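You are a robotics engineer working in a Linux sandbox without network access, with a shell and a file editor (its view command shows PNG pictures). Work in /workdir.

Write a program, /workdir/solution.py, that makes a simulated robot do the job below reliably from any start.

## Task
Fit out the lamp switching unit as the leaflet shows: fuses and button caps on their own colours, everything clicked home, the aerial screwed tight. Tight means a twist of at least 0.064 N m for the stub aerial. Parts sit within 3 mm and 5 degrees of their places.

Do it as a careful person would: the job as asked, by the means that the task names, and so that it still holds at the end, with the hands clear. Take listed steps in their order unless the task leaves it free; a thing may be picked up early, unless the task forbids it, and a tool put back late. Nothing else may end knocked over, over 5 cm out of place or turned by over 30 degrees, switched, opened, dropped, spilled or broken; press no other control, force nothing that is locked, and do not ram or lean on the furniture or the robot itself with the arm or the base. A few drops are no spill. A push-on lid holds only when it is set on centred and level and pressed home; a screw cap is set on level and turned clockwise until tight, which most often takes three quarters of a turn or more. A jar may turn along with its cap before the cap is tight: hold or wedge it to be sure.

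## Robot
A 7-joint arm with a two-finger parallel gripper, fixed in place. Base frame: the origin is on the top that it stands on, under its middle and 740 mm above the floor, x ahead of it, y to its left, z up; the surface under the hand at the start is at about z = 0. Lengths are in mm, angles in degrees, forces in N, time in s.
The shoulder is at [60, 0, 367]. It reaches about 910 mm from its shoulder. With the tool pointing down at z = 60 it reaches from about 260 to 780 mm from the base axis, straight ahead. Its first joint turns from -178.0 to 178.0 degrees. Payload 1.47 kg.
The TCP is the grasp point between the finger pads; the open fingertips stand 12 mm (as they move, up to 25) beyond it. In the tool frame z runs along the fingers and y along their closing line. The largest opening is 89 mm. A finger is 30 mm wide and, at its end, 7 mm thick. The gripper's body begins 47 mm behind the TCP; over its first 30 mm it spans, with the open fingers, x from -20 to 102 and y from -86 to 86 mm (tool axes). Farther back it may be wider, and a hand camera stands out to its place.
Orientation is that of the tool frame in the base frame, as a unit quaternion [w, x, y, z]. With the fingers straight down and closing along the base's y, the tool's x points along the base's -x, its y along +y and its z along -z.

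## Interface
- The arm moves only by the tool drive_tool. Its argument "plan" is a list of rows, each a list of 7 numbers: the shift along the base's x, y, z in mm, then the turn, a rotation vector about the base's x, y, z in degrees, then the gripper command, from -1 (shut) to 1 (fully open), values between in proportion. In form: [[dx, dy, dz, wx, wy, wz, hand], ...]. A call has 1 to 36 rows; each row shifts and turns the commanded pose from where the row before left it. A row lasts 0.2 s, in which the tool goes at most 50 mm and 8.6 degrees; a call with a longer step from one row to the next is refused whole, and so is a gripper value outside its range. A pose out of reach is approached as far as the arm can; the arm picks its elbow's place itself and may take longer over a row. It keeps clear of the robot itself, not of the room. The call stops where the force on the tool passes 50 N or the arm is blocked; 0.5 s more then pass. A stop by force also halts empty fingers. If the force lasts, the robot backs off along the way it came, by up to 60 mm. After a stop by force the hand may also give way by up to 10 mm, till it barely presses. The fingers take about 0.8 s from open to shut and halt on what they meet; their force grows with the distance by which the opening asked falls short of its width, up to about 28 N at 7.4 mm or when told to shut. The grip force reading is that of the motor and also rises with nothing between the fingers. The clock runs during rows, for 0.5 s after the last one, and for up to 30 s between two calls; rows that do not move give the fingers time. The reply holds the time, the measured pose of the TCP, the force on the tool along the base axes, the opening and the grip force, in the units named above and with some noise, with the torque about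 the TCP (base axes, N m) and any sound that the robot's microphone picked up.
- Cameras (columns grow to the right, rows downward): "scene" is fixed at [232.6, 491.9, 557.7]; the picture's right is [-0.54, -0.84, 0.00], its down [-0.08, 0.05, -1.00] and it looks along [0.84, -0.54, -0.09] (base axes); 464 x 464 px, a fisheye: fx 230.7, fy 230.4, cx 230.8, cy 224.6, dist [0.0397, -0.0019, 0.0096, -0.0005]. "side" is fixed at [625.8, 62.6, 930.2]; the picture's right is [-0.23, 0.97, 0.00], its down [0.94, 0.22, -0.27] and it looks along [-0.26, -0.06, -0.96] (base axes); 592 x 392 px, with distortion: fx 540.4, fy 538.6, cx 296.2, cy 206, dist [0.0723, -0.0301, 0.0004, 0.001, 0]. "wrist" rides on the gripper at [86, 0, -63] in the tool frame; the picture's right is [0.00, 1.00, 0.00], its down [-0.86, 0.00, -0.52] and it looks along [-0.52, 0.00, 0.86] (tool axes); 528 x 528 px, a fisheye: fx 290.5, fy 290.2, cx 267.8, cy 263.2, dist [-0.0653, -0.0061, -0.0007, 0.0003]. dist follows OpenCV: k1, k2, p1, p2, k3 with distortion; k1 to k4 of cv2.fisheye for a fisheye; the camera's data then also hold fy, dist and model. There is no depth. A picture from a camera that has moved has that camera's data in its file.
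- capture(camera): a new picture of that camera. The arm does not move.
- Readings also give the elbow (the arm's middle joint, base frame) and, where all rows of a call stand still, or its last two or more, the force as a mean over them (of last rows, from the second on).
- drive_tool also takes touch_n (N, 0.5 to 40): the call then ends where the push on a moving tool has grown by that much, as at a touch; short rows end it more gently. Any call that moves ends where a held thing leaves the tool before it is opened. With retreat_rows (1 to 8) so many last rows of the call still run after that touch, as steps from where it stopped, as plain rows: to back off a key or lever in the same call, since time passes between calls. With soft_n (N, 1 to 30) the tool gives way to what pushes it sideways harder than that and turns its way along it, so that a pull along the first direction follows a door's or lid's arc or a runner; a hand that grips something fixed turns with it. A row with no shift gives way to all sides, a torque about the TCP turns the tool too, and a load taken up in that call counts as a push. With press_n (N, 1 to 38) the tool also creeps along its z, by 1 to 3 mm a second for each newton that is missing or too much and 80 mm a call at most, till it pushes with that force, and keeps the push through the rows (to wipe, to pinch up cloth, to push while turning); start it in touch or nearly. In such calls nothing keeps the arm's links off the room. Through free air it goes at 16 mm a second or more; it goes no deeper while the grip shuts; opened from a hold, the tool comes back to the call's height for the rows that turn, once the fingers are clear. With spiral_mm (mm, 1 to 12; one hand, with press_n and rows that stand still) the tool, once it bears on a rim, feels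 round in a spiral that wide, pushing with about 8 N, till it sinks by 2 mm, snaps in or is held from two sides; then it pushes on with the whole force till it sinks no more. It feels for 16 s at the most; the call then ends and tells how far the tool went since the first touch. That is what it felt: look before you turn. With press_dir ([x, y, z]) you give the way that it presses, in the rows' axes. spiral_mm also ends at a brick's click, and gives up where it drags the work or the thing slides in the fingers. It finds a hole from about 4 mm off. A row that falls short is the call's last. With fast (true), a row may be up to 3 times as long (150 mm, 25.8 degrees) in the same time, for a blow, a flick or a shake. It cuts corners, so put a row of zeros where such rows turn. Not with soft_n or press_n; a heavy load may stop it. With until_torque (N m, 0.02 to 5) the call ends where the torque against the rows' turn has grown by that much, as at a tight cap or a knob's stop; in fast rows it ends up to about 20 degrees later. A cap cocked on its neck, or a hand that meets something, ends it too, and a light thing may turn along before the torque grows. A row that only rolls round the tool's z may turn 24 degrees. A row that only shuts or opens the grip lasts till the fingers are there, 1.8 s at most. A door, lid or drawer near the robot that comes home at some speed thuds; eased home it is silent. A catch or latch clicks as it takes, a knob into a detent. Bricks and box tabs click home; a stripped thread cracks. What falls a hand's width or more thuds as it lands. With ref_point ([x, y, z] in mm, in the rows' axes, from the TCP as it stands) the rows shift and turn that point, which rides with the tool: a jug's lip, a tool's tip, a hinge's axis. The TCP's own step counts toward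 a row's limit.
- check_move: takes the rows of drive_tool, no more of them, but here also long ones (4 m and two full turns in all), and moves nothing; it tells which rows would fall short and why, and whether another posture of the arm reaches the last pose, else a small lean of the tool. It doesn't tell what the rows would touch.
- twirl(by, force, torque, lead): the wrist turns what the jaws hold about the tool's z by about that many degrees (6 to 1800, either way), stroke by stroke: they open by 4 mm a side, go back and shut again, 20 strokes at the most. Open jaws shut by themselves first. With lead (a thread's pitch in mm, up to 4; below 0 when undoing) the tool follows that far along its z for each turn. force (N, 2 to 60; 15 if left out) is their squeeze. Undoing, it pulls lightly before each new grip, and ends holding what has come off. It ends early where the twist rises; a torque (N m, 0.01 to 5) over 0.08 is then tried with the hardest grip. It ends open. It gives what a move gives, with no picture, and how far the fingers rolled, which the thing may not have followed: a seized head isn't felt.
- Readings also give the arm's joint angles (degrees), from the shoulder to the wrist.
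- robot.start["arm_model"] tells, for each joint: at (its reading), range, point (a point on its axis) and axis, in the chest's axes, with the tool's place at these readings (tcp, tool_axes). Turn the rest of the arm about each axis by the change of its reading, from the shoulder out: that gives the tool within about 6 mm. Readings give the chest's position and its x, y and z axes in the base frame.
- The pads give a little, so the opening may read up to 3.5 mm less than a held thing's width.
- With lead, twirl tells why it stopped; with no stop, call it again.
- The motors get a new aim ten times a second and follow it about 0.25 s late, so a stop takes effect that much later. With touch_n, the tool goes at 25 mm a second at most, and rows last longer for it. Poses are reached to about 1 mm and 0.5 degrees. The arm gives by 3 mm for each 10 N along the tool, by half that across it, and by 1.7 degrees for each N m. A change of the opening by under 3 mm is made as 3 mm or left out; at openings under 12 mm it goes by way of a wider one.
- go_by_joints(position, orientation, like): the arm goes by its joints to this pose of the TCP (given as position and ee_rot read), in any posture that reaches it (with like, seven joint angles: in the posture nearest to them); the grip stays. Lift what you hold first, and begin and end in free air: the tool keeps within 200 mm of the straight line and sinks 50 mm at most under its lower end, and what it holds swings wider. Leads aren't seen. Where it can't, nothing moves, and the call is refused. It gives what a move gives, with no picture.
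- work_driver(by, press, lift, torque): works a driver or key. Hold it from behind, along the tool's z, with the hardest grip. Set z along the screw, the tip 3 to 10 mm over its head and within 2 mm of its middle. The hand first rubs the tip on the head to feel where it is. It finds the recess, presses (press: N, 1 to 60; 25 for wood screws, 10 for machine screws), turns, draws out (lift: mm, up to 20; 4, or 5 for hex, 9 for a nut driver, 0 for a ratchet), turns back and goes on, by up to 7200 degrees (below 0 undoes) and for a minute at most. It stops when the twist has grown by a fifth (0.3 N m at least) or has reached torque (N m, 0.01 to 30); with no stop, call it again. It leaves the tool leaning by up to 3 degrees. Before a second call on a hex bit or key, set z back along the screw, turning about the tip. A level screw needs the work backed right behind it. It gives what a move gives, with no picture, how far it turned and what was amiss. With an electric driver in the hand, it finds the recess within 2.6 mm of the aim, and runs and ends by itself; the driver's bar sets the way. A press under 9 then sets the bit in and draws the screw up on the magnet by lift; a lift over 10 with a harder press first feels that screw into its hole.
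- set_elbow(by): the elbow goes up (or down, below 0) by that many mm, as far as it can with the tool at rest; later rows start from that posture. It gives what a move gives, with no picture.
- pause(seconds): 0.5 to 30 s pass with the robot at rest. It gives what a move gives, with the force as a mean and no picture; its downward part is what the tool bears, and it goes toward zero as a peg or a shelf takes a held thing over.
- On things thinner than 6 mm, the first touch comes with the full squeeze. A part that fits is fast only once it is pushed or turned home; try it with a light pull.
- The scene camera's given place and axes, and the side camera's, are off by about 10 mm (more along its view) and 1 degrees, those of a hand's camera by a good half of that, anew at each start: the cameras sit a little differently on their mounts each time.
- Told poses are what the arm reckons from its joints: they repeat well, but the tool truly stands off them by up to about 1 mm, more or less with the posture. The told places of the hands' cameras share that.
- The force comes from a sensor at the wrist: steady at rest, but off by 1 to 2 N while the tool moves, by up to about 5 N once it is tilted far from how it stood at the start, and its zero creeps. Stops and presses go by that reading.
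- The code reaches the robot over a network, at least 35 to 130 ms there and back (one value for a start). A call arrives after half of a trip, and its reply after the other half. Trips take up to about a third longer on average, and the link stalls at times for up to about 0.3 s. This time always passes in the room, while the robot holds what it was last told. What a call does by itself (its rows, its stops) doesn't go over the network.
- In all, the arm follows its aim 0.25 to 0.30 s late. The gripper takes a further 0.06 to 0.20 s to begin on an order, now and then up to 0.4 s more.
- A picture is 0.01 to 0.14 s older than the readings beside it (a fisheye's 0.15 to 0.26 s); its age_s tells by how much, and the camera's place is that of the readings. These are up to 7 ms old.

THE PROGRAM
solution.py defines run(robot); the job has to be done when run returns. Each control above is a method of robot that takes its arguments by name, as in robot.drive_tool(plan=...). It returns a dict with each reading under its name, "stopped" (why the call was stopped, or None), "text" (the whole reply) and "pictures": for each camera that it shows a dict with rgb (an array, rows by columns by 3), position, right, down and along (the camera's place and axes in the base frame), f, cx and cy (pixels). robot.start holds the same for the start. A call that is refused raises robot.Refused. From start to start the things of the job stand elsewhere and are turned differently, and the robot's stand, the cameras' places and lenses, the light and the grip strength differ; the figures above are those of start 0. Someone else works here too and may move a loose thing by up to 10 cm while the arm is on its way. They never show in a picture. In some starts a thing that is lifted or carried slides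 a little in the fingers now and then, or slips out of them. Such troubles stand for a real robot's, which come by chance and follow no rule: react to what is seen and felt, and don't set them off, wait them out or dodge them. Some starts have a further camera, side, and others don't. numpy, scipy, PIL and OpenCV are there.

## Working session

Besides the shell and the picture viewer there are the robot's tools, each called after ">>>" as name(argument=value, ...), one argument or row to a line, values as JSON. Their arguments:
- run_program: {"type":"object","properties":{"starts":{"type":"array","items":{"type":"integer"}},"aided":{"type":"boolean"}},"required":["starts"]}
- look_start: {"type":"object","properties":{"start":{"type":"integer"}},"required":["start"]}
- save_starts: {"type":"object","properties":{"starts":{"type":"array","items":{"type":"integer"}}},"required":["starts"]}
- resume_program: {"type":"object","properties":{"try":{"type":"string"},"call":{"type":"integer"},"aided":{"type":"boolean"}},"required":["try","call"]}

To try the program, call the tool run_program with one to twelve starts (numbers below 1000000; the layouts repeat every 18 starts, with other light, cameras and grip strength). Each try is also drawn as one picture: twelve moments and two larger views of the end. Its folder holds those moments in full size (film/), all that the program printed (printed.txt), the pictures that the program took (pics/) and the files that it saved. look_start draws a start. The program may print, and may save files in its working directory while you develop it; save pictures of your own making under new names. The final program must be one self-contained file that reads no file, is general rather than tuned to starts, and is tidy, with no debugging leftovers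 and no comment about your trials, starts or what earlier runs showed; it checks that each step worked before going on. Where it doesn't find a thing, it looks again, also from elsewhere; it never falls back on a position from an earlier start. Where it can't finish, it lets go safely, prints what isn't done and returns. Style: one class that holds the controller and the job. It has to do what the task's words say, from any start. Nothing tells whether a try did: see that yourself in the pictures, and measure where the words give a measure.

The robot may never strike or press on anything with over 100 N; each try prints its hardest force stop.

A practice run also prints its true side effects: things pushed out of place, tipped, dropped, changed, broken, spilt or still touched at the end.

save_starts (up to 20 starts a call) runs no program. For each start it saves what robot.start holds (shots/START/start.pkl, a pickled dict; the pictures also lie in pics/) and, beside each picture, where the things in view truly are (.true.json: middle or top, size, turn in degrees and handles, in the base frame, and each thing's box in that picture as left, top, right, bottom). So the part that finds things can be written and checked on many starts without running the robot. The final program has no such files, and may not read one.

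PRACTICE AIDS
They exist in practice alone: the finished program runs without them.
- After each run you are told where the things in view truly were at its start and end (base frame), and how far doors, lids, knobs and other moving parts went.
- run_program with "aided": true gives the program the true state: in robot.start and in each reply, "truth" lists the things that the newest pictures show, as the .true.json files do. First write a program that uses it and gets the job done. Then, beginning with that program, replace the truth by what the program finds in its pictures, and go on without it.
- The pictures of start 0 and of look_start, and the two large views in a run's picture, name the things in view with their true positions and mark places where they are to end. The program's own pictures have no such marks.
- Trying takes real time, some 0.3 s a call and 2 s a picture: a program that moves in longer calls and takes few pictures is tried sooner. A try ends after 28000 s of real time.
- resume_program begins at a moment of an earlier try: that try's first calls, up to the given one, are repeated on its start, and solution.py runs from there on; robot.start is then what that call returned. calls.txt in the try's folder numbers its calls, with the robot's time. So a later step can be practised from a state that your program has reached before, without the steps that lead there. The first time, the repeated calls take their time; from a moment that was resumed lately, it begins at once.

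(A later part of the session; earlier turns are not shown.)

```bash
cd /workdir && cat src/e_grips.py; sed -n 1,330p src/f_job.py
```

```text
# ---------------------------------------------------------------- ways to hold a part

def lowest(tool, gap):
    """The height of the fingers' lowest corner."""
    return carry(tool, fingertip_corners(round(gap, 1)))[:, 2].min()


@lru_cache(maxsize=None)
def fingertip_corners(gap):
    return np.vstack([corners for material, corners in finger_solids(gap) if material == 'finger'])


def underside(part):
    return carry(part.frame, part.form.corners)[:, 2].min()


def closing_axes(part):
    """Level lines, in a part's own axes, along which the fingers can close on it."""
    up = part.frame[2, :3]
    if part.kind not in ROUND:
        axes = [X, Y, Z]
    elif abs(up[2]) > 0.7:
        axes = [toward(angle) for angle in range(0, 180, 20)]
    else:
        axes = [unit_length(np.cross(Z, up))] + [Z] * (part.kind == 'cap')
    return [side * axis for axis in axes for side in (1, -1) if abs(axis @ up) < 0.4]


def width_along(part, axis):
    return 12.8 if part.kind == 'aerial' else float(np.ptp(part.form.corners @ axis))


def awkwardness(tool):
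    """A cost that grows as the tool turns away from the arm's easiest way to hold it."""
    return length(turn_between(pose(facing(bearing(tool[:3, 3]), 10)), tool)) / 150


def holding(part, tool, axis):
    """A part as it will be held; chances counts the tries at its socket that this grip gets."""
    return Record(kind=part.kind, colour=part.colour, form=part.form, axis=axis, chances=0,
                  width=width_along(part, axis),
                  hold=settled(inverse(tool) @ part.frame, axis, part))


def grip(held, tool, cost):
    """Ways to come at a grip: with the fingers well open or barely so, steeply or more flatly."""
    found = []
    for play, steepness, extra in ((12, 0.7, 0), (5, 0.7, 1.5), (5, -0.2, 3)):
        rise = unit_length(steepness * Z - tool[:3, 2])
        back = max(55, (62 - lowest(tool, held.width)) / rise[2])
        path = [shifted(tool, rise * share * back + 4 * Z) for share in (1, 0.6, 0.3, 0.1, 0)]
        found.append(Record(path=path + [tool], gaps=[held.width + play, held.width], held=held,
                            cost=cost + extra + awkwardness(tool)))
    return found


def fitting_grips(part):
    """Grips on a part as it lies in which it can go straight to its socket."""
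    fit, up, found = FITS[part.kind], part.frame[2, :3], []
    standing = up[2] > 0.9
    leans = (0, 15, -15, 30, -30) if standing else (fit.lean, fit.lean - 3)
    for axis, lean, extra in itertools.product(closing_axes(part), leans, fit.spare):
        side = np.cross(Z, axis)
        if not (standing or side @ up > 0.8) or (part.kind == 'radio' and axis @ X):
            continue
        along = -np.cos(np.radians(lean)) * Z - np.sin(np.radians(lean)) * side
        width = width_along(part, axis)
        tool = part.frame @ pose(np.array([np.cross(axis, along), axis, along]).T,
                                 (fit.free + extra) * Z - fingertip(width) * along)
        short = underside(part) + fit.lift - lowest(tool, width)
        tool = shifted(tool, max(short, 0) * Z if standing else tool[:3, 0] * short / tool[2, 0])
        if pad_cover(part, tool, axis)[0] > 3:
            found += grip(holding(part, tool, axis), tool, abs(lean - leans[0]) / 12 + extra / 2)
    return found


def square_grips(part):
    """All grips square on a part as it lies that will do to carry it."""
    found, (points, _, areas) = [], skin(part.kind, part.colour)
    middle = carry(part.frame, np.average(points, 0, areas))
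    height = np.ptp(carry(part.frame, part.form.corners)[:, 2])
    for axis, tilt, shift, lift in itertools.product(
            closing_axes(part), range(-36, 61, 12), range(-21, 22, 3), (1.1, 4, 10)):
        axes = facing(bearing(part.frame[:3, :3] @ axis) + 90, tilt)
        width = width_along(part, axis)
        tool = pose(axes, middle - fingertip(width) * axes[:, 2] + shift * axes[:, 0])
        tool = shifted(tool, (underside(part) + lift - lowest(tool, width)) * Z)
        cover, place = pad_cover(part, tool, axis)
        if lift < height - 3 and cover > 2:
            held = holding(part, tool, axis)
            cost = (30 / cover + length((place - middle)[:2]) / 5 + abs(shift) / 25
                    + abs(tilt - 5) / 60 + 1.5 * abs(axis[2])
                    + min([stance.cost for stance in stances(held)], default=np.inf))
            found += grip(held, tool, cost) if cost < np.inf else []
    return found


def carrying_grips(part):
    """Grips to carry a part somewhere better; a fuse may be taken askew, as the pads turn it."""
    found, middle = square_grips(part), middle_of(part)
    for angle in (15, -15, 30, -30, 42) * (part.kind == 'fuse'):
        turn = pose(spin(Z, angle), middle) @ pose(place=-middle)
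        for way in square_grips(Record(**dict(vars(part), frame=turn @ part.frame))):
            across = (carry(part.frame, part.form.corners) - middle) @ way.path[-1][:3, 1]
            way.gaps[0] += max(0, 2 * abs(across).max() - way.held.width - 2)
            way.cost += 1 + abs(angle) / 15
            found.append(way)
    return found


def pad_cover(part, tool, axis):
    """The area of a part's flanks, in mm2, under the less covered of the pads, and its middle."""
    points, outward, areas = skin(part.kind, part.colour)
    width, across = width_along(part, axis), points @ axis
    x, _, z = carry(inverse(tool) @ part.frame, points).T
    aside, back = 15 - abs(x), fingertip(width) - 1.2 - z
    under = ((aside > 0) & (back > 0) & (aside + back > 2) & (abs(outward @ axis) > 0.7)
             & (abs(across - (across.min() + across.max()) / 2) > width / 2 - 1.2))
    cover = min(areas[under & (side * outward @ axis > 0)].sum() for side in (1, -1))
    return cover, carry(part.frame, points[under].mean(0)) if cover else None


@lru_cache(maxsize=None)
def skin(kind, colour):
    form = shape(part_shape(kind, colour).solids, 0.9)
    return form.points, form.outward, form.areas


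def settled(hold, axis, part):
    """A part's pose in the hand once the pads have squared and centred it."""
    along = hold[:3, :3] @ axis
    square = Rotation.align_vectors([Y * np.sign(along[1])], [along])[0].as_matrix()
    middle = middle_of(Record(form=part.form, frame=hold))
    return pose(square, middle * [1, 0, 1]) @ pose(place=-middle) @ hold


def seatings(held, home):
    """Ways to bring a held part down toward its home, which is a frame in the room."""
    fit, found = FITS[held.kind], []
    angles = range(0, 360, 15) if held.kind in ROUND else range(0, 360, 180)
    travel = fit.mouth - fit.home
    for angle in angles[:1] if held.kind == 'radio' else angles:
        tool = home @ pose(spin(Z, angle)) @ inverse(held.hold)
        top = max(travel + 40, 70 - lowest(tool, held.width))
        for short, extra in fit.shorts:
            found.append(Record(
                path=[shifted(tool, rise * Z) for rise in (top, top / 2, travel, short)],
                gaps=[held.width, held.width + 7], short=short,
                cost=awkwardness(tool) + extra))
    return found


def stances(held):
    """Ways to hold a part on the bench, over the origin, or as little above it as the hand allows.

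    The radio board leans when it is set on edge, so as to tip the right way.
    """
    first, found = X if abs(held.axis[2]) > 0.5 else Z, []
    for up in [side * axis for axis in (first, np.cross(first, held.axis)) for side in (1, -1)]:
        if up[2] < -0.5 or (up[2] > 0.5 and held.kind in TOPPLING):
            continue
        x, _, z = held.hold[:3, :3] @ (up + 0.25 * Z * (held.kind == 'radio'))
        tool = pose(facing(0, np.degrees(np.arctan2(x, -z))))
        part = Record(form=held.form, frame=tool @ held.hold)
        tool = shifted(tool, -middle_of(part) * [1, 1, 0] - underside(part) * Z)
        body = carry(tool, hand_points(round(held.width))[1])
        drop = max(0.0, 0.6 - lowest(tool, held.width), 8 - body[:, 2].min())
        if drop < 16:
            unsteady = 3 * abs(up[0]) if held.kind == 'fuse' else -2 * up[2]
            found.append(Record(tool=tool, drop=drop, cost=drop / 2 + unsteady))
    return found


def layings(held, spot):
    """Ways to put a held part down at a spot on the bench, each with the part as it then lies."""
    found = []
    for stance, heading in itertools.product(stances(held), range(0, 360, 30)):
        tool = pose(spin(Z, heading), spot) @ stance.tool
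        found.append(Record(
            path=[shifted(tool, (stance.drop + rise) * Z) for rise in (70, 35, 12, 0)],
            part=Record(kind=held.kind, colour=held.colour, form=held.form, frame=tool @ held.hold),
            gaps=[held.width, held.width + 14], cost=stance.cost))
    return found


def dragging_ways(part, shift):
    """Ways to draw a part along its support by a shift, under the shut fingertips."""
    found, points = [], carry(part.frame, part.form.points)
    top = points[points[:, 2] > points[:, 2].max() - 1]
    aim = top.mean(0) + 0.4 * np.ptp(top @ unit_length(shift)) / 2 * unit_length(shift)
    for heading, tilt, roll in itertools.product(range(0, 360, 15), (0, 30, 44, 52, 60),
                                                 (0, 90, -90)):
        tool = pose(facing(heading, tilt) @ spin(Z, roll))
        tips = carry(tool, fingertip_corners(0))
        tool = shifted(tool, aim - tips[tips[:, 2] < tips[:, 2].min() + 0.6].mean(0))
        rise = unit_length(0.3 * Z - tool[:3, 2])
        path = [shifted(tool, rise * share * 58 / rise[2] + 4 * Z) for share in (1, 0.6, 0.3, 0)]
        found.append(Record(path=path + [shifted(tool, share * shift) for share in (0, 0.5, 1)],
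                            gaps=[0], held=None, cost=tilt / 30 + awkwardness(tool)))
    return found


def downward_ways(place, headings, gap, rise):
    """Ways to bring the fingertips straight down to a place."""
    tools = [pose(facing(heading, 0), place + fingertip(gap) * Z) for heading in headings]
    return [Record(path=[shifted(tool, share * rise * Z) for share in (1, 0.5, 0.1, 0)],
                   gaps=[gap], cost=awkwardness(tool)) for tool in tools]


# ---------------------------------------------------------------- the robot at work

class Fitter:
    """Drives the arm, keeps track of the bench and fits the parts in the leaflet's order.

    A step that doesn't work out raises RuntimeError; the part is then begun afresh.
    """

    SEEDS = np.array([(-swivel, 25, swivel, 120, roll, bend, 0) for swivel, roll, bend in (
        (0, 0, 45), (0, 0, -45), (0, 90, 60), (0, -90, 60), (0, 160, 60), (0, -160, 60),
        (0, 80, -50), (0, -80, -50), (25, 0, 45), (-25, 0, 45), (50, 0, 45), (-50, 0, 45))], float)
    FEELING = ((0, 0), (1.5, 0), (-1.5, 0), (0, 1.4), (0, -1.4), (3, 0), (-3, 0))
    PATIENCE = 5400
    CELLS = np.dstack(np.meshgrid(np.arange(-600, 1001, 10.0), np.arange(-1000, 1001, 10.0),
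                                  indexing='ij') + (np.zeros((161, 201)),))

    def __init__(self, robot):
        self.robot = robot
        model = robot.start['arm_model']
        chest = pose(np.array(robot.start['chest axes']).T, robot.start['chest position'])
        self.rest = np.array(model['at'])
        self.limits = np.array(model['range'], float).T
        self.pivots = carry(chest, model['point'])
        self.axes = unit_length(np.array(model['axis']) @ chest[:3, :3].T)
        self.tool_at_rest = chest @ pose(Rotation.from_matrix(
            np.array(model['tool_axes']).T).as_matrix(), model['tcp'])

        self.troubles = RuntimeError, ValueError, robot.Refused
        self.mount, self.balance = np.eye(4), None
        self.unit = Record(form=unit_shape(), frame=None)
        self.leaflet = self.wall = self.held = None
        self.loose, self.seats, self.printed = [], [], ()
        self.bench, self.bare, self.known, self.seen = np.zeros((4,) + self.CELLS.shape[:2], bool)
        self.to_clutter = self.to_wall = np.full(self.bare.shape, 1e3)
        self.hope = np.zeros(self.bare.shape)
        self.floor, self.wary, self.bold, self.slack = 270, False, False, 12
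        self.opening = robot.start['finger_gap']
        self.snaps, self.zero = 0, np.zeros(3)
        self.heed(robot.start)
        self.lens_place = inverse(self.tool) @ camera_pose(robot.start['pictures']['wrist'])

    # ------------------------------------------------------------ commands and readings

    def heed(self, reply):
        w, x, y, z = reply['ee_rot']
        self.tool = pose(Rotation.from_quat([x, y, z, w]).as_matrix(), reply['position'])
        self.joints = np.array(reply['joint angles'])
        self.gap, self.clock = reply['finger_gap'], reply['time_s']
        self.force = np.array(reply['wrist_force'])
        self.snaps += any(line.startswith('heard') and ('snap' in line or 'click' in line)
                          for line in reply['text'].splitlines())
        if self.held and self.gap < self.held.width - 4:
            self.held = None
            self.hope_for(self.tool[:3, 3], 70, 40)
            raise RuntimeError('it slipped out of the fingers')
        return reply

    def nudge(self, shift, turn=(0, 0, 0), step=40, rests=2, **guard):
        """Shift and turn the tool, in rows of a given length; tells why it stopped short."""
        rows = int(np.clip(np.ceil(max(length(shift) / step, length(turn) / 8)), 1, 36 - rests))
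        hand = [float(np.clip(2 * self.opening / 89 - 1, -1, 1))]
        plan = [(np.append(shift, turn) / rows).tolist() + hand] * rows + [[0] * 6 + hand] * rests
        return self.heed(self.robot.drive_tool(plan=plan, **guard))['stopped']

    def move(self, target, **manner):
        return self.nudge((target - self.tool)[:3, 3], turn_between(self.tool, target), **manner)

    def creep(self, target):
        """Go to a pose through space that ought to be free, ready to stop at a touch."""
        if self.move(target, touch_n=8) or length((target - self.tool)[:3, 3]) > 3:
            raise RuntimeError('the hand was held up on its way')

    def settle(self, target):
        for _ in range(3):
            shift, turn = (target - self.tool)[:3, 3], turn_between(self.tool, target)
            if abs(shift).max() < 0.2 and abs(turn).max() < 0.3:
                break
            self.nudge(0.8 * shift, 0.8 * turn)

    def set_hand(self, opening):
        if abs(opening - self.opening) > 1:
            self.opening = opening
            self.nudge(0 * Z, rests=2)

    def rise(self):
        """Lift the hand, and what it holds, clear of all that lies on the bench."""
        short = self.floor + 8 - carry(self.tool, self.outline_of_hand())[:, 2].min()
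        if short > 3:
            ways = [short * Z, short * Z - self.tool[:3, 2] * short]
            self.nudge(max(ways, key=lambda way: min(
                15, self.room(carry(shifted(self.tool, way), self.outline_of_hand())).min())))

    # ------------------------------------------------------------ the arm's kinematics

    def chain(self, joints):
        """Tool poses, joint axes and joint places for rows of joint angles."""
        frame = np.tile(np.eye(4), (len(joints), 1, 1))
        step, axes, places = frame.copy(), [], []
        for axis, pivot, angles in zip(self.axes, self.pivots, np.radians(joints - self.rest).T):
            cross = np.cross(np.eye(3), axis)
            step[:, :3, :3] = (np.eye(3) + np.sin(angles)[:, None, None] * cross
                               + (1 - np.cos(angles))[:, None, None] * (cross @ cross))
            step[:, :3, 3] = pivot - step[:, :3, :3] @ pivot
            frame = frame @ step
            axes.append(frame[:, :3, :3] @ axis)
            places.append(frame[:, :3, :3] @ pivot + frame[:, :3, 3])
        return frame @ self.tool_at_rest, np.stack(axes, 1), np.stack(places, 1)

    def solve(self, targets, seeds, rounds):
        """Joint angles for tool poses, the elbow kept as in the seeds, and which ones will do."""
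        joints = np.array(seeds, float)
        for remaining in range(rounds, -1, -1):
            tools, axes, places = self.chain(joints)
            turns = Rotation.from_matrix(targets[:, :3, :3] @ tools[:, :3, :3].swapaxes(1, 2))
            errors = np.c_[(targets - tools)[:, :3, 3] / 200, turns.as_rotvec()]
            if remaining == 0:
                break
            slopes = np.concatenate(
                [np.cross(axes, tools[:, None, :3, 3] - places) / 200, axes], 2)
            hold = np.diag([0, 0, 0.02 if remaining > 4 else 0.001, 0, 0, 0, 0])
            pull = np.radians(seeds - joints) @ hold * (remaining > 4)
            steps = np.degrees(np.linalg.solve(
                slopes @ slopes.swapaxes(1, 2) + hold + np.eye(7) * 1e-3,
                slopes @ errors[..., None] + pull[..., None])[..., 0])
            joints += steps / np.maximum(1, abs(steps).max(1) / 25)[:, None]
            joints[:, 4::2] = (joints[:, 4::2] + 180) % 360 - 180
            joints[:, 3] = np.maximum(joints[:, 3], 33)
        inside = ((joints > self.limits[0] + 5) & (joints < self.limits[1] - 5)).all(1)
        inside &= (joints[:, 1] > -35) & (abs(joints[:, 2]) < 70)
        return joints, inside & (length(errors) < 0.004) & (self.arm_room(joints) > 8)

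    def strain(self, joints):
        """How awkward postures are: twisted, near a joint's limit or with the wrist straight."""
        slack = np.minimum(joints - self.limits[0], self.limits[1] - joints)
        return (abs(joints[:, 2]) / 40 + abs(joints[:, 4]) / 150 + (55 - joints[:, 3]).clip(0) / 12
                + (-22 - joints[:, 1]).clip(0) / 5 + (22 - slack).clip(0).sum(1) / 14
                + (1 - abs(joints[:, 5]) / 15).clip(0))

    def reachable(self, ways):
        """Those of the ways that the arm can follow, each with its best first posture."""
        firsts, lasts = (np.repeat([way.path[end] for way in ways], len(self.SEEDS), 0)
                         for end in (0, -1))
        seeds = np.tile(self.SEEDS, (len(ways), 1))
        seeds[:, 0] += bearing((firsts[:, :3, 3] - 200 * firsts[:, :3, 2] - self.pivots[0]).T)
        starts, good = self.solve(firsts, seeds, 28)
        ends, also = self.solve(lasts, starts, 10)
        costs = ((self.strain(starts) + self.strain(ends)) / 2 + abs(ends - starts).max(1) / 60
                 + abs(starts - self.joints).max(1) / 200)
        costs[~(good & also) | (abs(ends - starts).max(1) > 45)] = np.inf
        for way, cost, postures in zip(ways, costs.reshape(len(ways), -1),
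                                       starts.reshape(len(ways), -1, 7)):
            way.posture, way.total = postures[cost.argmin()], way.cost + cost.min()
        return [way for way in ways if way.total < np.inf]

    # ------------------------------------------------------------ keeping clear

    def cell_of(self, points):
        index = np.round((points[..., :2] - self.CELLS[0, 0, :2]) / 10).astype(int)
        return tuple(np.moveaxis(index.clip(0, np.array(self.bare.shape) - 1), -1, 0))

    def room(self, points):
        """Distance of points from the tall things: stand, leaflet, wall and other gear."""
        cell, heights = self.cell_of(points), points[..., 2]
        room = np.minimum(distance(STAND, points), self.to_wall[cell] - 50 * (heights > 130))
        room = np.minimum(room, np.maximum(self.to_clutter[cell], heights - 115))
        if self.leaflet:
            room = np.minimum(room, distance(LEAFLET, carry(inverse(self.leaflet.frame), points)))
        return room

    def arm_room(self, joints):
        """Least clearance of the arm's links from the room, and of the hand from the arm."""
        tools, axes, places = self.chain(joints)
        elbow, wrist, flange = places[:, 3], places[:, 4], places[:, 6]
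        shoulder, head = places[:, 1], flange - 97 * axes[:, 6]
        upper = [shoulder + share * (places[:, 2] - shoulder) for share in (0.3, 0.65, 1)]
        fore = [wrist - back * axes[:, 4] for back in (300, 220, 140, 70)]
        balls = np.stack([elbow] + fore + [wrist, head, (head + flange) / 2, flange], 1)
        radii = np.array([70, 55, 50, 50, 60, 72, 52, 48, 46])
        room = (np.minimum(self.room(balls), balls[..., 2] - 25) - radii).min(1)
        hand = carry(tools, hand_points(40)[1][::5])
        for ball, radius in [(b, 65) for b in upper] + [(b, 50) for b in fore[:3]]:
            room = np.minimum(room, length(hand - ball[:, None]).min(1) - radius)
        return room

    def outline_of_hand(self):
        fingers, body = hand_points(round(self.gap))
        held = [carry(self.held.hold, self.held.form.corners)] if self.held else []
        return np.vstack([fingers[::12], body[::3], fingertip_corners(round(self.gap))] + held)

    def leeway(self, way, things):
        """The least room to spare round the hand along a way."""
        room = np.inf
        for gap in way.gaps:
            for points, margin in zip(hand_points(round(gap)), (0.6, 5)):
                points = carry(np.array(way.path), points).reshape(-1, 3)
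                room = min(room, (self.room(points[::2]).min() - 3) / 6,
                           points[:, 2].min() - 6 if margin > 1 else np.inf)
                low = points[points[:, 2] < 85]
                for thing in things:
                    local, corners = carry(inverse(thing.frame), low), thing.form.corners
                    near = ((local > corners.min(0) - 9) & (local < corners.max(0) + 9)).all(1)
                    if near.any():
                        room = min(room, distance(thing.form, local[near]).min() - margin)
                    if room < 0:
                        return room
        return room

    def feasible(self, ways, things):
        """Those of the ways that are clear of the things and within reach, the best first."""
        def clear():
            for way in sorted(ways, key=lambda way: way.cost):
                room = self.leeway(way, things)
                if room >= 0:
                    way.cost += max(0, 2 - room)
                    yield way

        candidates, waiting, allowance = clear(), [], 3
        while batch := list(itertools.islice(candidates, 14)):
            waiting = sorted(waiting + self.reachable(batch), key=lambda way: way.total)
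            allowance += 0.5
            while waiting and waiting[0].total < batch[-1].cost + allowance:
                yield waiting.pop(0)
        yield from waiting

    def clearances(self, joints):
        """Per posture: the hand's room from tall things and over low ones, and the arm's room."""
        points = carry(self.chain(joints)[0], self.outline_of_hand())
        return np.c_[self.room(points).min(1), points[..., 2].min(1) - self.floor + 10,
                     self.arm_room(joints)]

    def leg_room(self, start, end):
        """The least clearances on a straight move in joint angles, but for those near its ends."""
        joints = np.linspace(start, end, int(abs(end - start).max() / 3) + 3)
        room = self.clearances(joints)
        gain = 0.3 * np.linspace(0, abs(end - start).max(), len(joints))[:, None] - 3
        return np.where(room < np.minimum(room[0] + gain, room[-1] + gain[::-1]), room, 99).min(0)

    def waypoints(self, start, goal):
        """Roomy postures near the straight move to a goal, with the hand raised or drawn in."""
        random, count = np.random.default_rng(0), 450
        shares = random.integers(0, 3, (count, 3))[:, [0, 1, 0, 1, 2, 2, 2]] / 2
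        bases = start + (goal - start) * shares
        changes = random.uniform(0.1, 1, (count, 1)) * random.normal(
            [0, -25, 0, 8, 0, 0, 0], [20, 18, 0, 25, 15, 20, 0], (count, 7))
        changes[:, 5] -= 0.6 * (changes[:, 1] + changes[:, 3]) * np.cos(np.radians(bases[:, 4]))
        joints = np.clip(bases + changes, self.limits[0] + 10, self.limits[1] - 10)
        return joints[(joints[:, 1] > -30) & (joints[:, 3] > 40)
                      & (self.chain(joints)[0][:, 2, 3] < 470)
                      & (self.clearances(joints).min(1) > 20)]

    def routes(self, goal):
        """Lists of postures that lead to the goal by clear straight moves in joint angles.

        Routes by up to two waypoints are tried, the shortest first; each try makes its like dearer.
        """
        @lru_cache(maxsize=None)
        def room(first, second):
            return self.leg_room(stops[first], stops[second])

        stops = [self.joints, goal]
        if (room(0, 1) >= [45, 20, 20]).all():
            yield self.hops(*stops)
        stops = np.vstack([stops, self.waypoints(*stops)])
        spans = length((stops[:, None] - stops) * [1, 1, 1, 0.7, 0.4, 0.4, 0.1])
        tolls = 6 * np.exp(-(spans / 18) ** 2) + np.diag(np.full(len(stops), np.inf))
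        spans += 8 * (spans > 0)
        for wanted, tries in (([45, 20, 20], 50), ([20, 20, 20], 200), ([10, 16, 8], 150)):
            costs = spans[0][:, None] + spans + spans[1]
            for _ in range(tries):
                a, b = np.unravel_index(costs.argmin(), costs.shape)
                if (room(0, a) < wanted).any():
                    costs += tolls[a][:, None]
                elif (room(b, 1) < wanted).any():
                    costs += tolls[b]
                else:
                    costs += np.outer(tolls[a].clip(0, 6), tolls[b].clip(0, 6)) / 2
                    costs[a, b] = np.inf
                    if (room(a, b) >= wanted).all():
                        yield [hop for i, j in ((0, a), (a, b), (b, 1)) if i != j
                               for hop in self.hops(stops[i], stops[j])]

    def hops(self, start, end):
        """Split a move by joints into short pieces in which the tool sinks but little."""
        places = self.chain(np.linspace(start, end, 9))[0][:, :3, 3]
        if (min(places[0, 2], places[-1, 2]) - places[:, 2].min() < 30
                and abs(end - start)[:6].max() < 45 and length(places[-1] - places[0]) < 320):
            return [end]
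        return self.hops(start, (start + end) / 2) + self.hops((start + end) / 2, end)

    def hop(self, joints, frame=None, halvings=2):
        """Go by the joints to a posture, in halves if need be; tells whether the arm got there."""
        frame = self.chain(joints[None])[0][0] if frame is None else frame
        x, y, z, w = Rotation.from_matrix(frame[:3, :3]).as_quat().tolist()
        try:
            reply = self.robot.go_by_joints(position=frame[:3, 3].tolist(),
                                            orientation=[w, x, y, z], like=joints.tolist())
        except self.robot.Refused:
            return (halvings > 0 and self.hop((self.joints + joints) / 2, None, halvings - 1)
                    and self.hop(joints, frame, halvings - 1))
        if self.heed(reply)['stopped']:
            raise RuntimeError('the arm was stopped on its way')
        return (abs(self.joints - joints) < [45, 10, 45, 10, 45, 10, 45]).all()

    def is_near(self, way):
        return (length((way.path[0] - self.tool)[:3, 3]) < 35
                and abs(way.posture - self.joints).max() < 25)

    def travel(self, way):
        """Bring the tool to the first pose of a way; tells whether there was a route."""
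        if self.is_near(way):
            self.creep(way.path[0])
            return True
        self.rise()
        return any(all(map(self.hop, route[:-1])) and self.hop(route[-1], way.path[0])
                   for route in itertools.islice(self.routes(way.posture), 5))

    def begin(self, ways):
        """Go, with the hand set for it, to the start of the first way that the arm can get to."""
        for way in itertools.islice(ways, 7):
            if not self.held:
                self.rise()
                self.set_hand(way.gaps[0])
            if self.travel(way):
                return way
        raise RuntimeError('the arm has no clear way to it')

    # ------------------------------------------------------------ looking
```

```bash
cd /workdir && sed -n 330,700p src/f_job.py
```

```text
    def photograph(self):
        """A view from the hand; it also serves to notice that the leaflet has been moved."""
        picture = self.robot.capture(camera='wrist')['pictures']['wrist']
        view = make_view(picture, self.tool, self.gap, self.mount)
        view.load = self.in_hand()
        if self.balance is not None:
            read_colours(view, self.balance)
            forget(view, view.load)
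            if self.wary and leaflet_misfit(view, self.leaflet.frame) > self.slack:
                self.wary, self.slack = False, self.slack + 6
                raise RuntimeError('the leaflet has been moved')
            explain(view, [self.leaflet] * self.wary)
        return view

    def look_at(self, place, reach, turn=0):
        """A view of a place, if there is one to be had; turn asks for it from another side."""
        ways = []
        for swing, tilt, far in itertools.product(
                range(-180, 180, 30), (20, 0, 35, 50, 65, -20), (1, 1.3, 1.7, 2.2)):
            tool = pose(facing(bearing(place) + turn + swing, tilt))
            camera = tool @ self.lens_place
            tool[:3, 3] = place - camera[:3, 2] * reach * far - camera[:3, 3]
            sight = place - camera[:3, 2] * np.linspace(25, reach * far, 12)[:, None]
            hand = carry(tool, self.outline_of_hand())
            if self.room(sight).min() > 3 and hand[:, 2].min() > self.floor + 8:
                cost = (abs(swing) / 50 + abs(tilt - 15) / 30 + 4 * (far - 1)
                        + max(0, 60 - self.room(hand).min()) / 25)
                ways.append(Record(path=[tool], gaps=[self.gap], cost=cost))
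        if any(map(self.travel, itertools.islice(self.feasible(ways, []), 4))):
            return self.photograph()
        return None

    def in_hand(self):
        return [Record(form=self.held.form, frame=self.tool @ self.held.hold)] if self.held else []

    def survey(self):
        """Look over the bench from above until the unit and the leaflet are found."""
        self.floor, self.wary = 270, False
        views = [self.photograph()]
        side = 1 if self.joints[6] > 0 else -1
        for azimuths in ((-75, -40, -5, 30, 65), (-57, -22, 12, 47), (-110, 95)):
            for azimuth in azimuths:
                tool = pose(facing(azimuth + side * 155, 0), 400 * toward(azimuth) + 325 * Z)
                ways = [Record(path=[tool], gaps=[self.gap], cost=0)]
                if any(map(self.travel, self.feasible(ways, []))):
                    views.append(self.photograph())
            self.balance = colour_balance([view.raw for view in views])
            for view in views:
                read_colours(view, self.balance)
                forget(view, view.load)
            (match, unit), (votes, leaflet) = find_unit(views, self.unit.form), find_leaflet(views)
            if match > 0.22 and votes > 40:
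                self.unit.frame, self.leaflet = unit, Record(form=LEAFLET, frame=leaflet)
                refit_leaflet(views, self.leaflet)
                self.floor, self.wary = 130, True
                return views
        raise RuntimeError('the unit or its leaflet is not to be seen')

    def study(self):
        """Read the unit's colours, true the camera on it and note what lies about."""
        views = self.survey()
        self.wall = inverse(self.leaflet.frame)
        for view in views:
            explain(view, [self.leaflet, self.unit])
        self.chart(views)
        place = self.unit.frame[:3, 3] + BOARD * Z
        close = [view for turn in (150, 75, 0, -90) if (view := self.look_at(place, 270, turn))]
        if len(close) < 2 or min(agreement([view], self.unit) for view in close) < 0.1:
            raise RuntimeError('the unit does not show well')

        def votes(*printed):
            return likeness(close, unit_shape(*printed), self.unit.frame[None])[0][0]

        pads = max(itertools.permutations(FUSE_COLOURS), key=votes)
        discs = max(itertools.permutations(CAP_COLOURS), key=lambda order: votes(pads, order))
        self.printed = pads, discs
        self.seats = seats_of(pads, discs)
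        self.dress_unit()
        self.mount = calibrate(close + views_of(views, place), self.unit, self.mount,
                               (12, 8, 5, 3, 2, 2))
        for view in views + close:
            view.camera = view.told @ self.mount
            forget(view, [])
        refit_leaflet(views + close, self.leaflet)
        for view in views + close:
            explain(view, [self.leaflet])
        self.bare, self.known, self.seen = np.zeros((3,) + self.bare.shape, bool)
        self.hope_for(place, 280, 1)
        self.take_stock(views + close)
        for part in self.loose:
            part.views = []

    # ------------------------------------------------------------ keeping track of the unit

    def unit_without(self, left_out):
        """The unit with the parts that stand in its seats, but for one."""
        fitted = tuple((seat.kind, seat.colour, tuple(seat.place + round(seat.rise) * Z))
                       for seat in self.seats if seat.rise is not None and seat is not left_out)
        return Record(form=unit_shape(*self.printed, fitted), frame=self.unit.frame)

    def dress_unit(self):
        self.unit.form = self.unit_without(None).form
        self.floor = max(52, self.unit.form.corners[:, 2].max() + 10)

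    def home_of(self, seat):
        return self.unit.frame @ pose(place=seat.place)

    def off_unit(self, places):
        return (abs(carry(inverse(self.unit.frame), places)[..., :2]) - [124, 82]).max(-1)

    def level_at(self, place):
        """The height of the surface at a place: the unit's board or the bench top."""
        return self.unit.frame[2, 3] + BOARD if self.off_unit(place) < -4 else 0.0

    def sees_unit(self, views, about=BOARD * Z):
        """Whether views show the unit near where it was; its frame is then trued about a point."""
        for spread, reaches in (([3, 3, 0.7, 0.15, 0.15, 1], (6, 3, 2, 2)),
                                ([8, 8, 0.5, 0.15, 0.15, 3], (16, 10, 6, 3, 2, 2))):
            trial = Record(form=self.unit.form, frame=self.unit.frame)
            support = refine(views, trial, [], spread, reaches)
            if support > 0.48 and agreement(views[-1:], trial) > 0.1:
                self.unit.frame = pose(spin(Z, bearing(trial.frame[:3, 0])),
                                       carry(trial.frame, about)) @ pose(place=np.negative(about))
                return True
        return False

    def follow_unit(self):
        """Look at the unit afresh, as it may have been moved; tells whether it was found."""
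        for turn, reach in ((0, 290), (70, 360), (-70, 360), (150, 420)):
            view = self.look_at(self.unit.frame[:3, 3], reach, turn)
            if view and self.sees_unit([view]):
                return True
            match, frame = find_unit([view], self.unit.form) if view else (0, None)
            if match > 0.2:
                self.unit.frame = frame
                if self.sees_unit([view]):
                    return True
        return False

    def take_bearings(self):
        """Make sure of the unit, and survey the bench again if it or the leaflet is lost."""
        if not (self.wary and self.follow_unit()):
            self.survey()
            self.dress_unit()
            if not self.follow_unit():
                raise RuntimeError('the unit is not to be seen')

    def gauge(self, seat, view=None):
        """See how far a part stands above its home, and that it is there at all."""
        def height(view):
            return standing_height(view, seat, self.home_of(seat), self.unit_without(seat))

        place, rise = self.home_of(seat)[:3, 3], height(view or self.line_up(Record(path=[]), seat))
        if rise is None and (view := self.look_at(place, 190, bearing(self.tool[:3, 1])
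                                                  - bearing(place))):
            rise = height(view) if self.sees_unit([view], seat.place) else None
        seat.rise = rise
        self.dress_unit()
        if rise is None:
            seat.fast = False
            self.hope_for(place, 50, 20)
            raise RuntimeError('it is not in its socket')

    # ------------------------------------------------------------ keeping track of the bench

    def chart(self, views):
        """Map the free bench top, the other gear on it and where it ends at the wall."""
        def away_from(mask):
            return 10 * cv2.distanceTransform(np.uint8(~mask), cv2.DIST_L2, 5).clip(0, 100) - 5

        for view in views:
            where, shown = pixels_of(view, self.CELLS)
            ranges = length(self.CELLS - view.camera[:3, 3])
            shown &= ranges < 2.4 * view.camera[2, 3]
            self.bare |= shown & (view.floor[where] > 0.4)
            self.known |= shown & (view.ground[where] > 0.3)
            self.seen |= shown
            self.hope *= 1 - 0.75 * (shown & (ranges < 400))
        self.known |= self.off_unit(self.CELLS) < 20
        _, labels, stats, _ = cv2.connectedComponentsWithStats(broad(self.bare, 3))
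        top = np.isin(labels, 1 + np.flatnonzero(stats[1:, 4] > 0.1 * stats[1:, 4].max()))
        hull = cv2.convexHull(cv2.findNonZero(top.astype(np.uint8)))
        self.bench = cv2.fillConvexPoly(np.zeros(top.shape, np.uint8), hull, 1) > 0
        along, behind, _ = np.moveaxis(carry(self.wall, self.CELLS), -1, 0)
        wall = (~self.bench & (behind > 0) & self.seen) | (behind > 150 + 0.3 * abs(along))
        self.to_wall = away_from(wall & (length(self.CELLS) > 510))
        gear = broad(self.bench & self.seen & ~self.known, 7) > 0
        self.to_clutter = away_from(gear | (~self.bench & (away_from(gear) < 120)))

    def take_stock(self, views, wanted=None):
        """Note the loose parts that some views show: off the unit, or at the wanted places."""
        racks = [thing for thing in self.loose if thing.kind == 'rack']
        for view in views:
            explain(view, [self.unit] + racks)
        kinds = sorted({(seat.kind, seat.colour) for seat in self.seats if seat.rise is None})
        found = find_parts(views, kinds + [('rack', 'rack')] * (not racks),
                           lambda place: [0] if self.off_unit(place) > 0 else [BOARD, 16],
                           wanted or (lambda place: self.off_unit(place) > 0))
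        for part in sorted(found, key=lambda part: (part.kind != 'rack', -part.match)):
            others = [other for other in self.loose if other.kind == 'rack'
                      or length(middle_of(other) - middle_of(part)) > 16]
            self.loose = others if part.kind != 'rack' else self.loose
            self.polish(part, part.views[:2])
            if part.kind != 'rack' or (part.support > 0.25 and not racks):
                self.loose.append(part)
            racks = [thing for thing in self.loose if thing.kind == 'rack']
        self.chart(views)
        return found

    def props_of(self, part, margin=1):
        """The things other than the bench top that a part may be resting on."""
        corners = carry(part.frame, part.form.corners) * [1, 1, 0] + Z
        return [thing for thing in self.things_but(part)
                if (thing is self.unit or thing.kind == 'rack') and part.kind != 'rack'
                and distance(thing.form, carry(inverse(thing.frame), corners)).min() < margin]

    def things_but(self, part):
        return [self.unit] + [thing for thing in self.loose if thing is not part]

    def obstacles(self, part=None):
        """What the hand keeps clear of: unit, rack and, unless it is bold, the plain parts."""
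        return [thing for thing in self.things_but(part) if thing is self.unit
                or thing.kind == 'rack' or not self.bold and is_plain(thing, 0.5)]

    def polish(self, part, views):
        """Fit a loose part's frame to its edges; with two views a propped one may also tilt."""
        near = [thing for thing in self.things_but(part)
                if length(middle_of(thing) - middle_of(part)) < 200]
        free = len(views) > 1 and self.props_of(part)
        part.views, across = views, part.frame[:3, 0]
        part.support = refine(views, part, near, [3, 3, 3, 12, 12, 8] if free
                              else [3, 3, 0.01, 0.01, 0.01, 8], (4, 3, 2, 2))
        if part.kind in ROUND:  # no picture tells how these are turned about their own axis
            part.frame = part.frame @ pose(spin(Z, bearing(across @ part.frame[:3, :3])))
        hover = underside(part) - self.level_at(middle_of(part))
        part.frame = shifted(part.frame, -hover * (hover < 1.8) * Z)

    def hope_for(self, place, spread, weight):
        """Count the surroundings of a place as likelier to hold a part that is missing."""
        self.hope += weight * np.exp(-0.5 * (length((self.CELLS - place)[..., :2]) / spread) ** 2)

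    def search(self, turn):
        """Look where a missing part is likeliest to lie, given where the camera has been."""
        likely = self.hope * (self.bench & (self.room(self.CELLS + 5 * Z) > 0)
                              & (length(self.CELLS - self.pivots[0]) < 980))
        place = self.CELLS.reshape(-1, 3)[(cv2.blur(likely, (15, 15)) * (likely > 0)).argmax()]
        self.hope *= 1 - 0.5 * (length(self.CELLS - place) < 90)
        if view := self.look_at(place, 270, turn):
            near_unit = self.off_unit(place) < 150 and self.sees_unit([view])
            self.take_stock([view], (lambda place: True) if near_unit else None)

    def find(self, seat):
        """A loose part for a seat, made sure of from close by."""
        def doubts(part):
            return (sum(length(middle_of(part) - place) < 20 for place in seat.doubted)
                    + 2 * (part.kind != seat.kind))

        self.rise()
        self.set_hand(60)
        searches = 0
        for _ in range(14):
            likely = [part for part in self.loose
                      if seat.colour in AKIN.get(part.colour, [part.colour]) and doubts(part) < 3]
            if not likely:
                self.search(50 * searches)
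                searches += 1
                continue
            guess = max(likely, key=lambda part: part.match - 0.3 * doubts(part))
            place = middle_of(guess)
            failures = sum(length(tool[:3, 3] - place) < 45 for tool in seat.tried)
            turn = 70 * (doubts(guess) * (guess.kind == seat.kind) + failures)
            for part in self.look_closely(guess, turn):
                if ((part.kind, part.colour) == (seat.kind, seat.colour)
                        and is_plain(self.size_up(part, turn), 0.65)):
                    return part
            seat.doubted.append(place)
            self.hope_for(place, 70, 3)
        seat.doubted.clear()
        self.hope_for(self.unit.frame[:3, 3], 280, 1)
        raise RuntimeError('it is not to be found')

    def look_closely(self, guess, turn):
        """The parts that a close view shows in place of one that was seen from farther off."""
        place, view = middle_of(guess), self.look_at(middle_of(guess), 175, turn)
        self.loose = self.things_but(guess)[1:]
        if not view:
            return []
        if self.off_unit(place) < 10:
            self.sees_unit([view])
        found = self.take_stock([view], lambda at: length(at - place) < 130 and (
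            self.off_unit(at) > 0 or length(at - place) < 30))
        return [part for part in found if length(middle_of(part) - place) < 30]

    def size_up(self, part, turn):
        """Take a second view of a part that may be propped or shows badly, and read it afresh."""
        props = self.props_of(part, 4)
        if (props or part.support < 0.68) and (
                second := self.look_at(middle_of(part), 150, turn + 110)):
            views = [part.views[0], second]
            for rack in props[props[:1] == [self.unit]:]:
                self.polish(rack, views)
            self.reread(part, views)
        return part

    def reread(self, part, views):
        """Weigh the ways in which a part may be lying against each other, in two views."""
        for view in views:
            forget(view, [self.leaflet])
            explain(view, self.things_but(part))
        pixel = project(views[0], carry(part.frame, heart_of(part.form, part.colour)))
        manner = (((2, 10, 18), (2, 2, 3, 14, 14, 10)) if self.props_of(part, 4)
                  else ((0,), (3, 3, 0, 0, 0, 7)))
        readings = [part] + lay(views, pixel, part.kind, part.colour, *manner)
        self.loose = self.things_but(part)[1:]
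        for reading in readings:
            self.polish(reading, views)
            reading.match = agreement(views, reading)
        best = max(readings, key=lambda rival: rival.match + rival.support + 0.1 * (rival is part))
        vars(part).update(vars(best))
        self.loose.append(part)

    # ------------------------------------------------------------ picking up and putting down

    def untried(self, ways, seat):
        """The ways to a grip, those like one that was tried before costing more."""
        for way, tool in itertools.product(ways, seat.tried):
            way.cost += 3 * (length((way.path[-1] - tool)[:3, 3]) < 8
                             and length(turn_between(way.path[-1], tool)) < 10)
        return ways

    def direct_grips(self, part, seat, most=6):
        """Clear grips on a part after which it has a clear way into its seat, the best first."""
        grips, things = [], self.obstacles(part)
        ways = self.untried(fitting_grips(part), seat)
        for way in itertools.islice(self.feasible(ways, things), most):
            onward = next(self.feasible(seatings(way.held, self.home_of(seat)), things), None)
            if onward:
                way.held.chances = 3
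                way.total += onward.total
                grips.append(way)
        return sorted(grips, key=lambda way: way.total)

    def grips(self, part, seat):
        """Grips on a part: easy ones to fit it, some that only move it, hard ones, then drags."""
        direct = self.direct_grips(part, seat)[:3]
        yield from (way for way in direct if way.total < 9 + 3 * len(seat.spots))
        ways = self.untried(carrying_grips(part), seat)
        yield from itertools.islice(self.feasible(ways, self.obstacles(part)), 3)
        yield from direct
        for shift in self.slides(part)[:4]:
            yield from itertools.islice(
                self.feasible(dragging_ways(part, shift), self.obstacles(part)), 2)

    def slides(self, part):
        """Shifts that take a part unhindered to more room or better reach, the best first."""
        def free(points):
            return np.all([self.room(points) > -1, self.bench[self.cell_of(points)]] + [
                distance(thing.form, carry(inverse(thing.frame), points)) > -1
                for thing in self.obstacles(part)], 0)

        def merit(shift):
            place = middle_of(part) + shift
            about = [place + far * toward(np.arange(0, 360, 20)[:, None]) for far in (20, 35, 60)]
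            return (60 * free(np.vstack(about)).mean() + min(self.room(place + 70 * Z), 80)
                    - max(0, length(place) - 700))

        body = carry(part.frame, part.form.points)
        shifts = [far * toward(heading) for far in (20, 50) for heading in range(0, 360, 20)]
        return sorted((shift for shift in shifts if merit(shift) > merit(0 * Z) + 2
                       and all(free(body + share * shift).all() for share in (0.3, 0.6, 1))),
```

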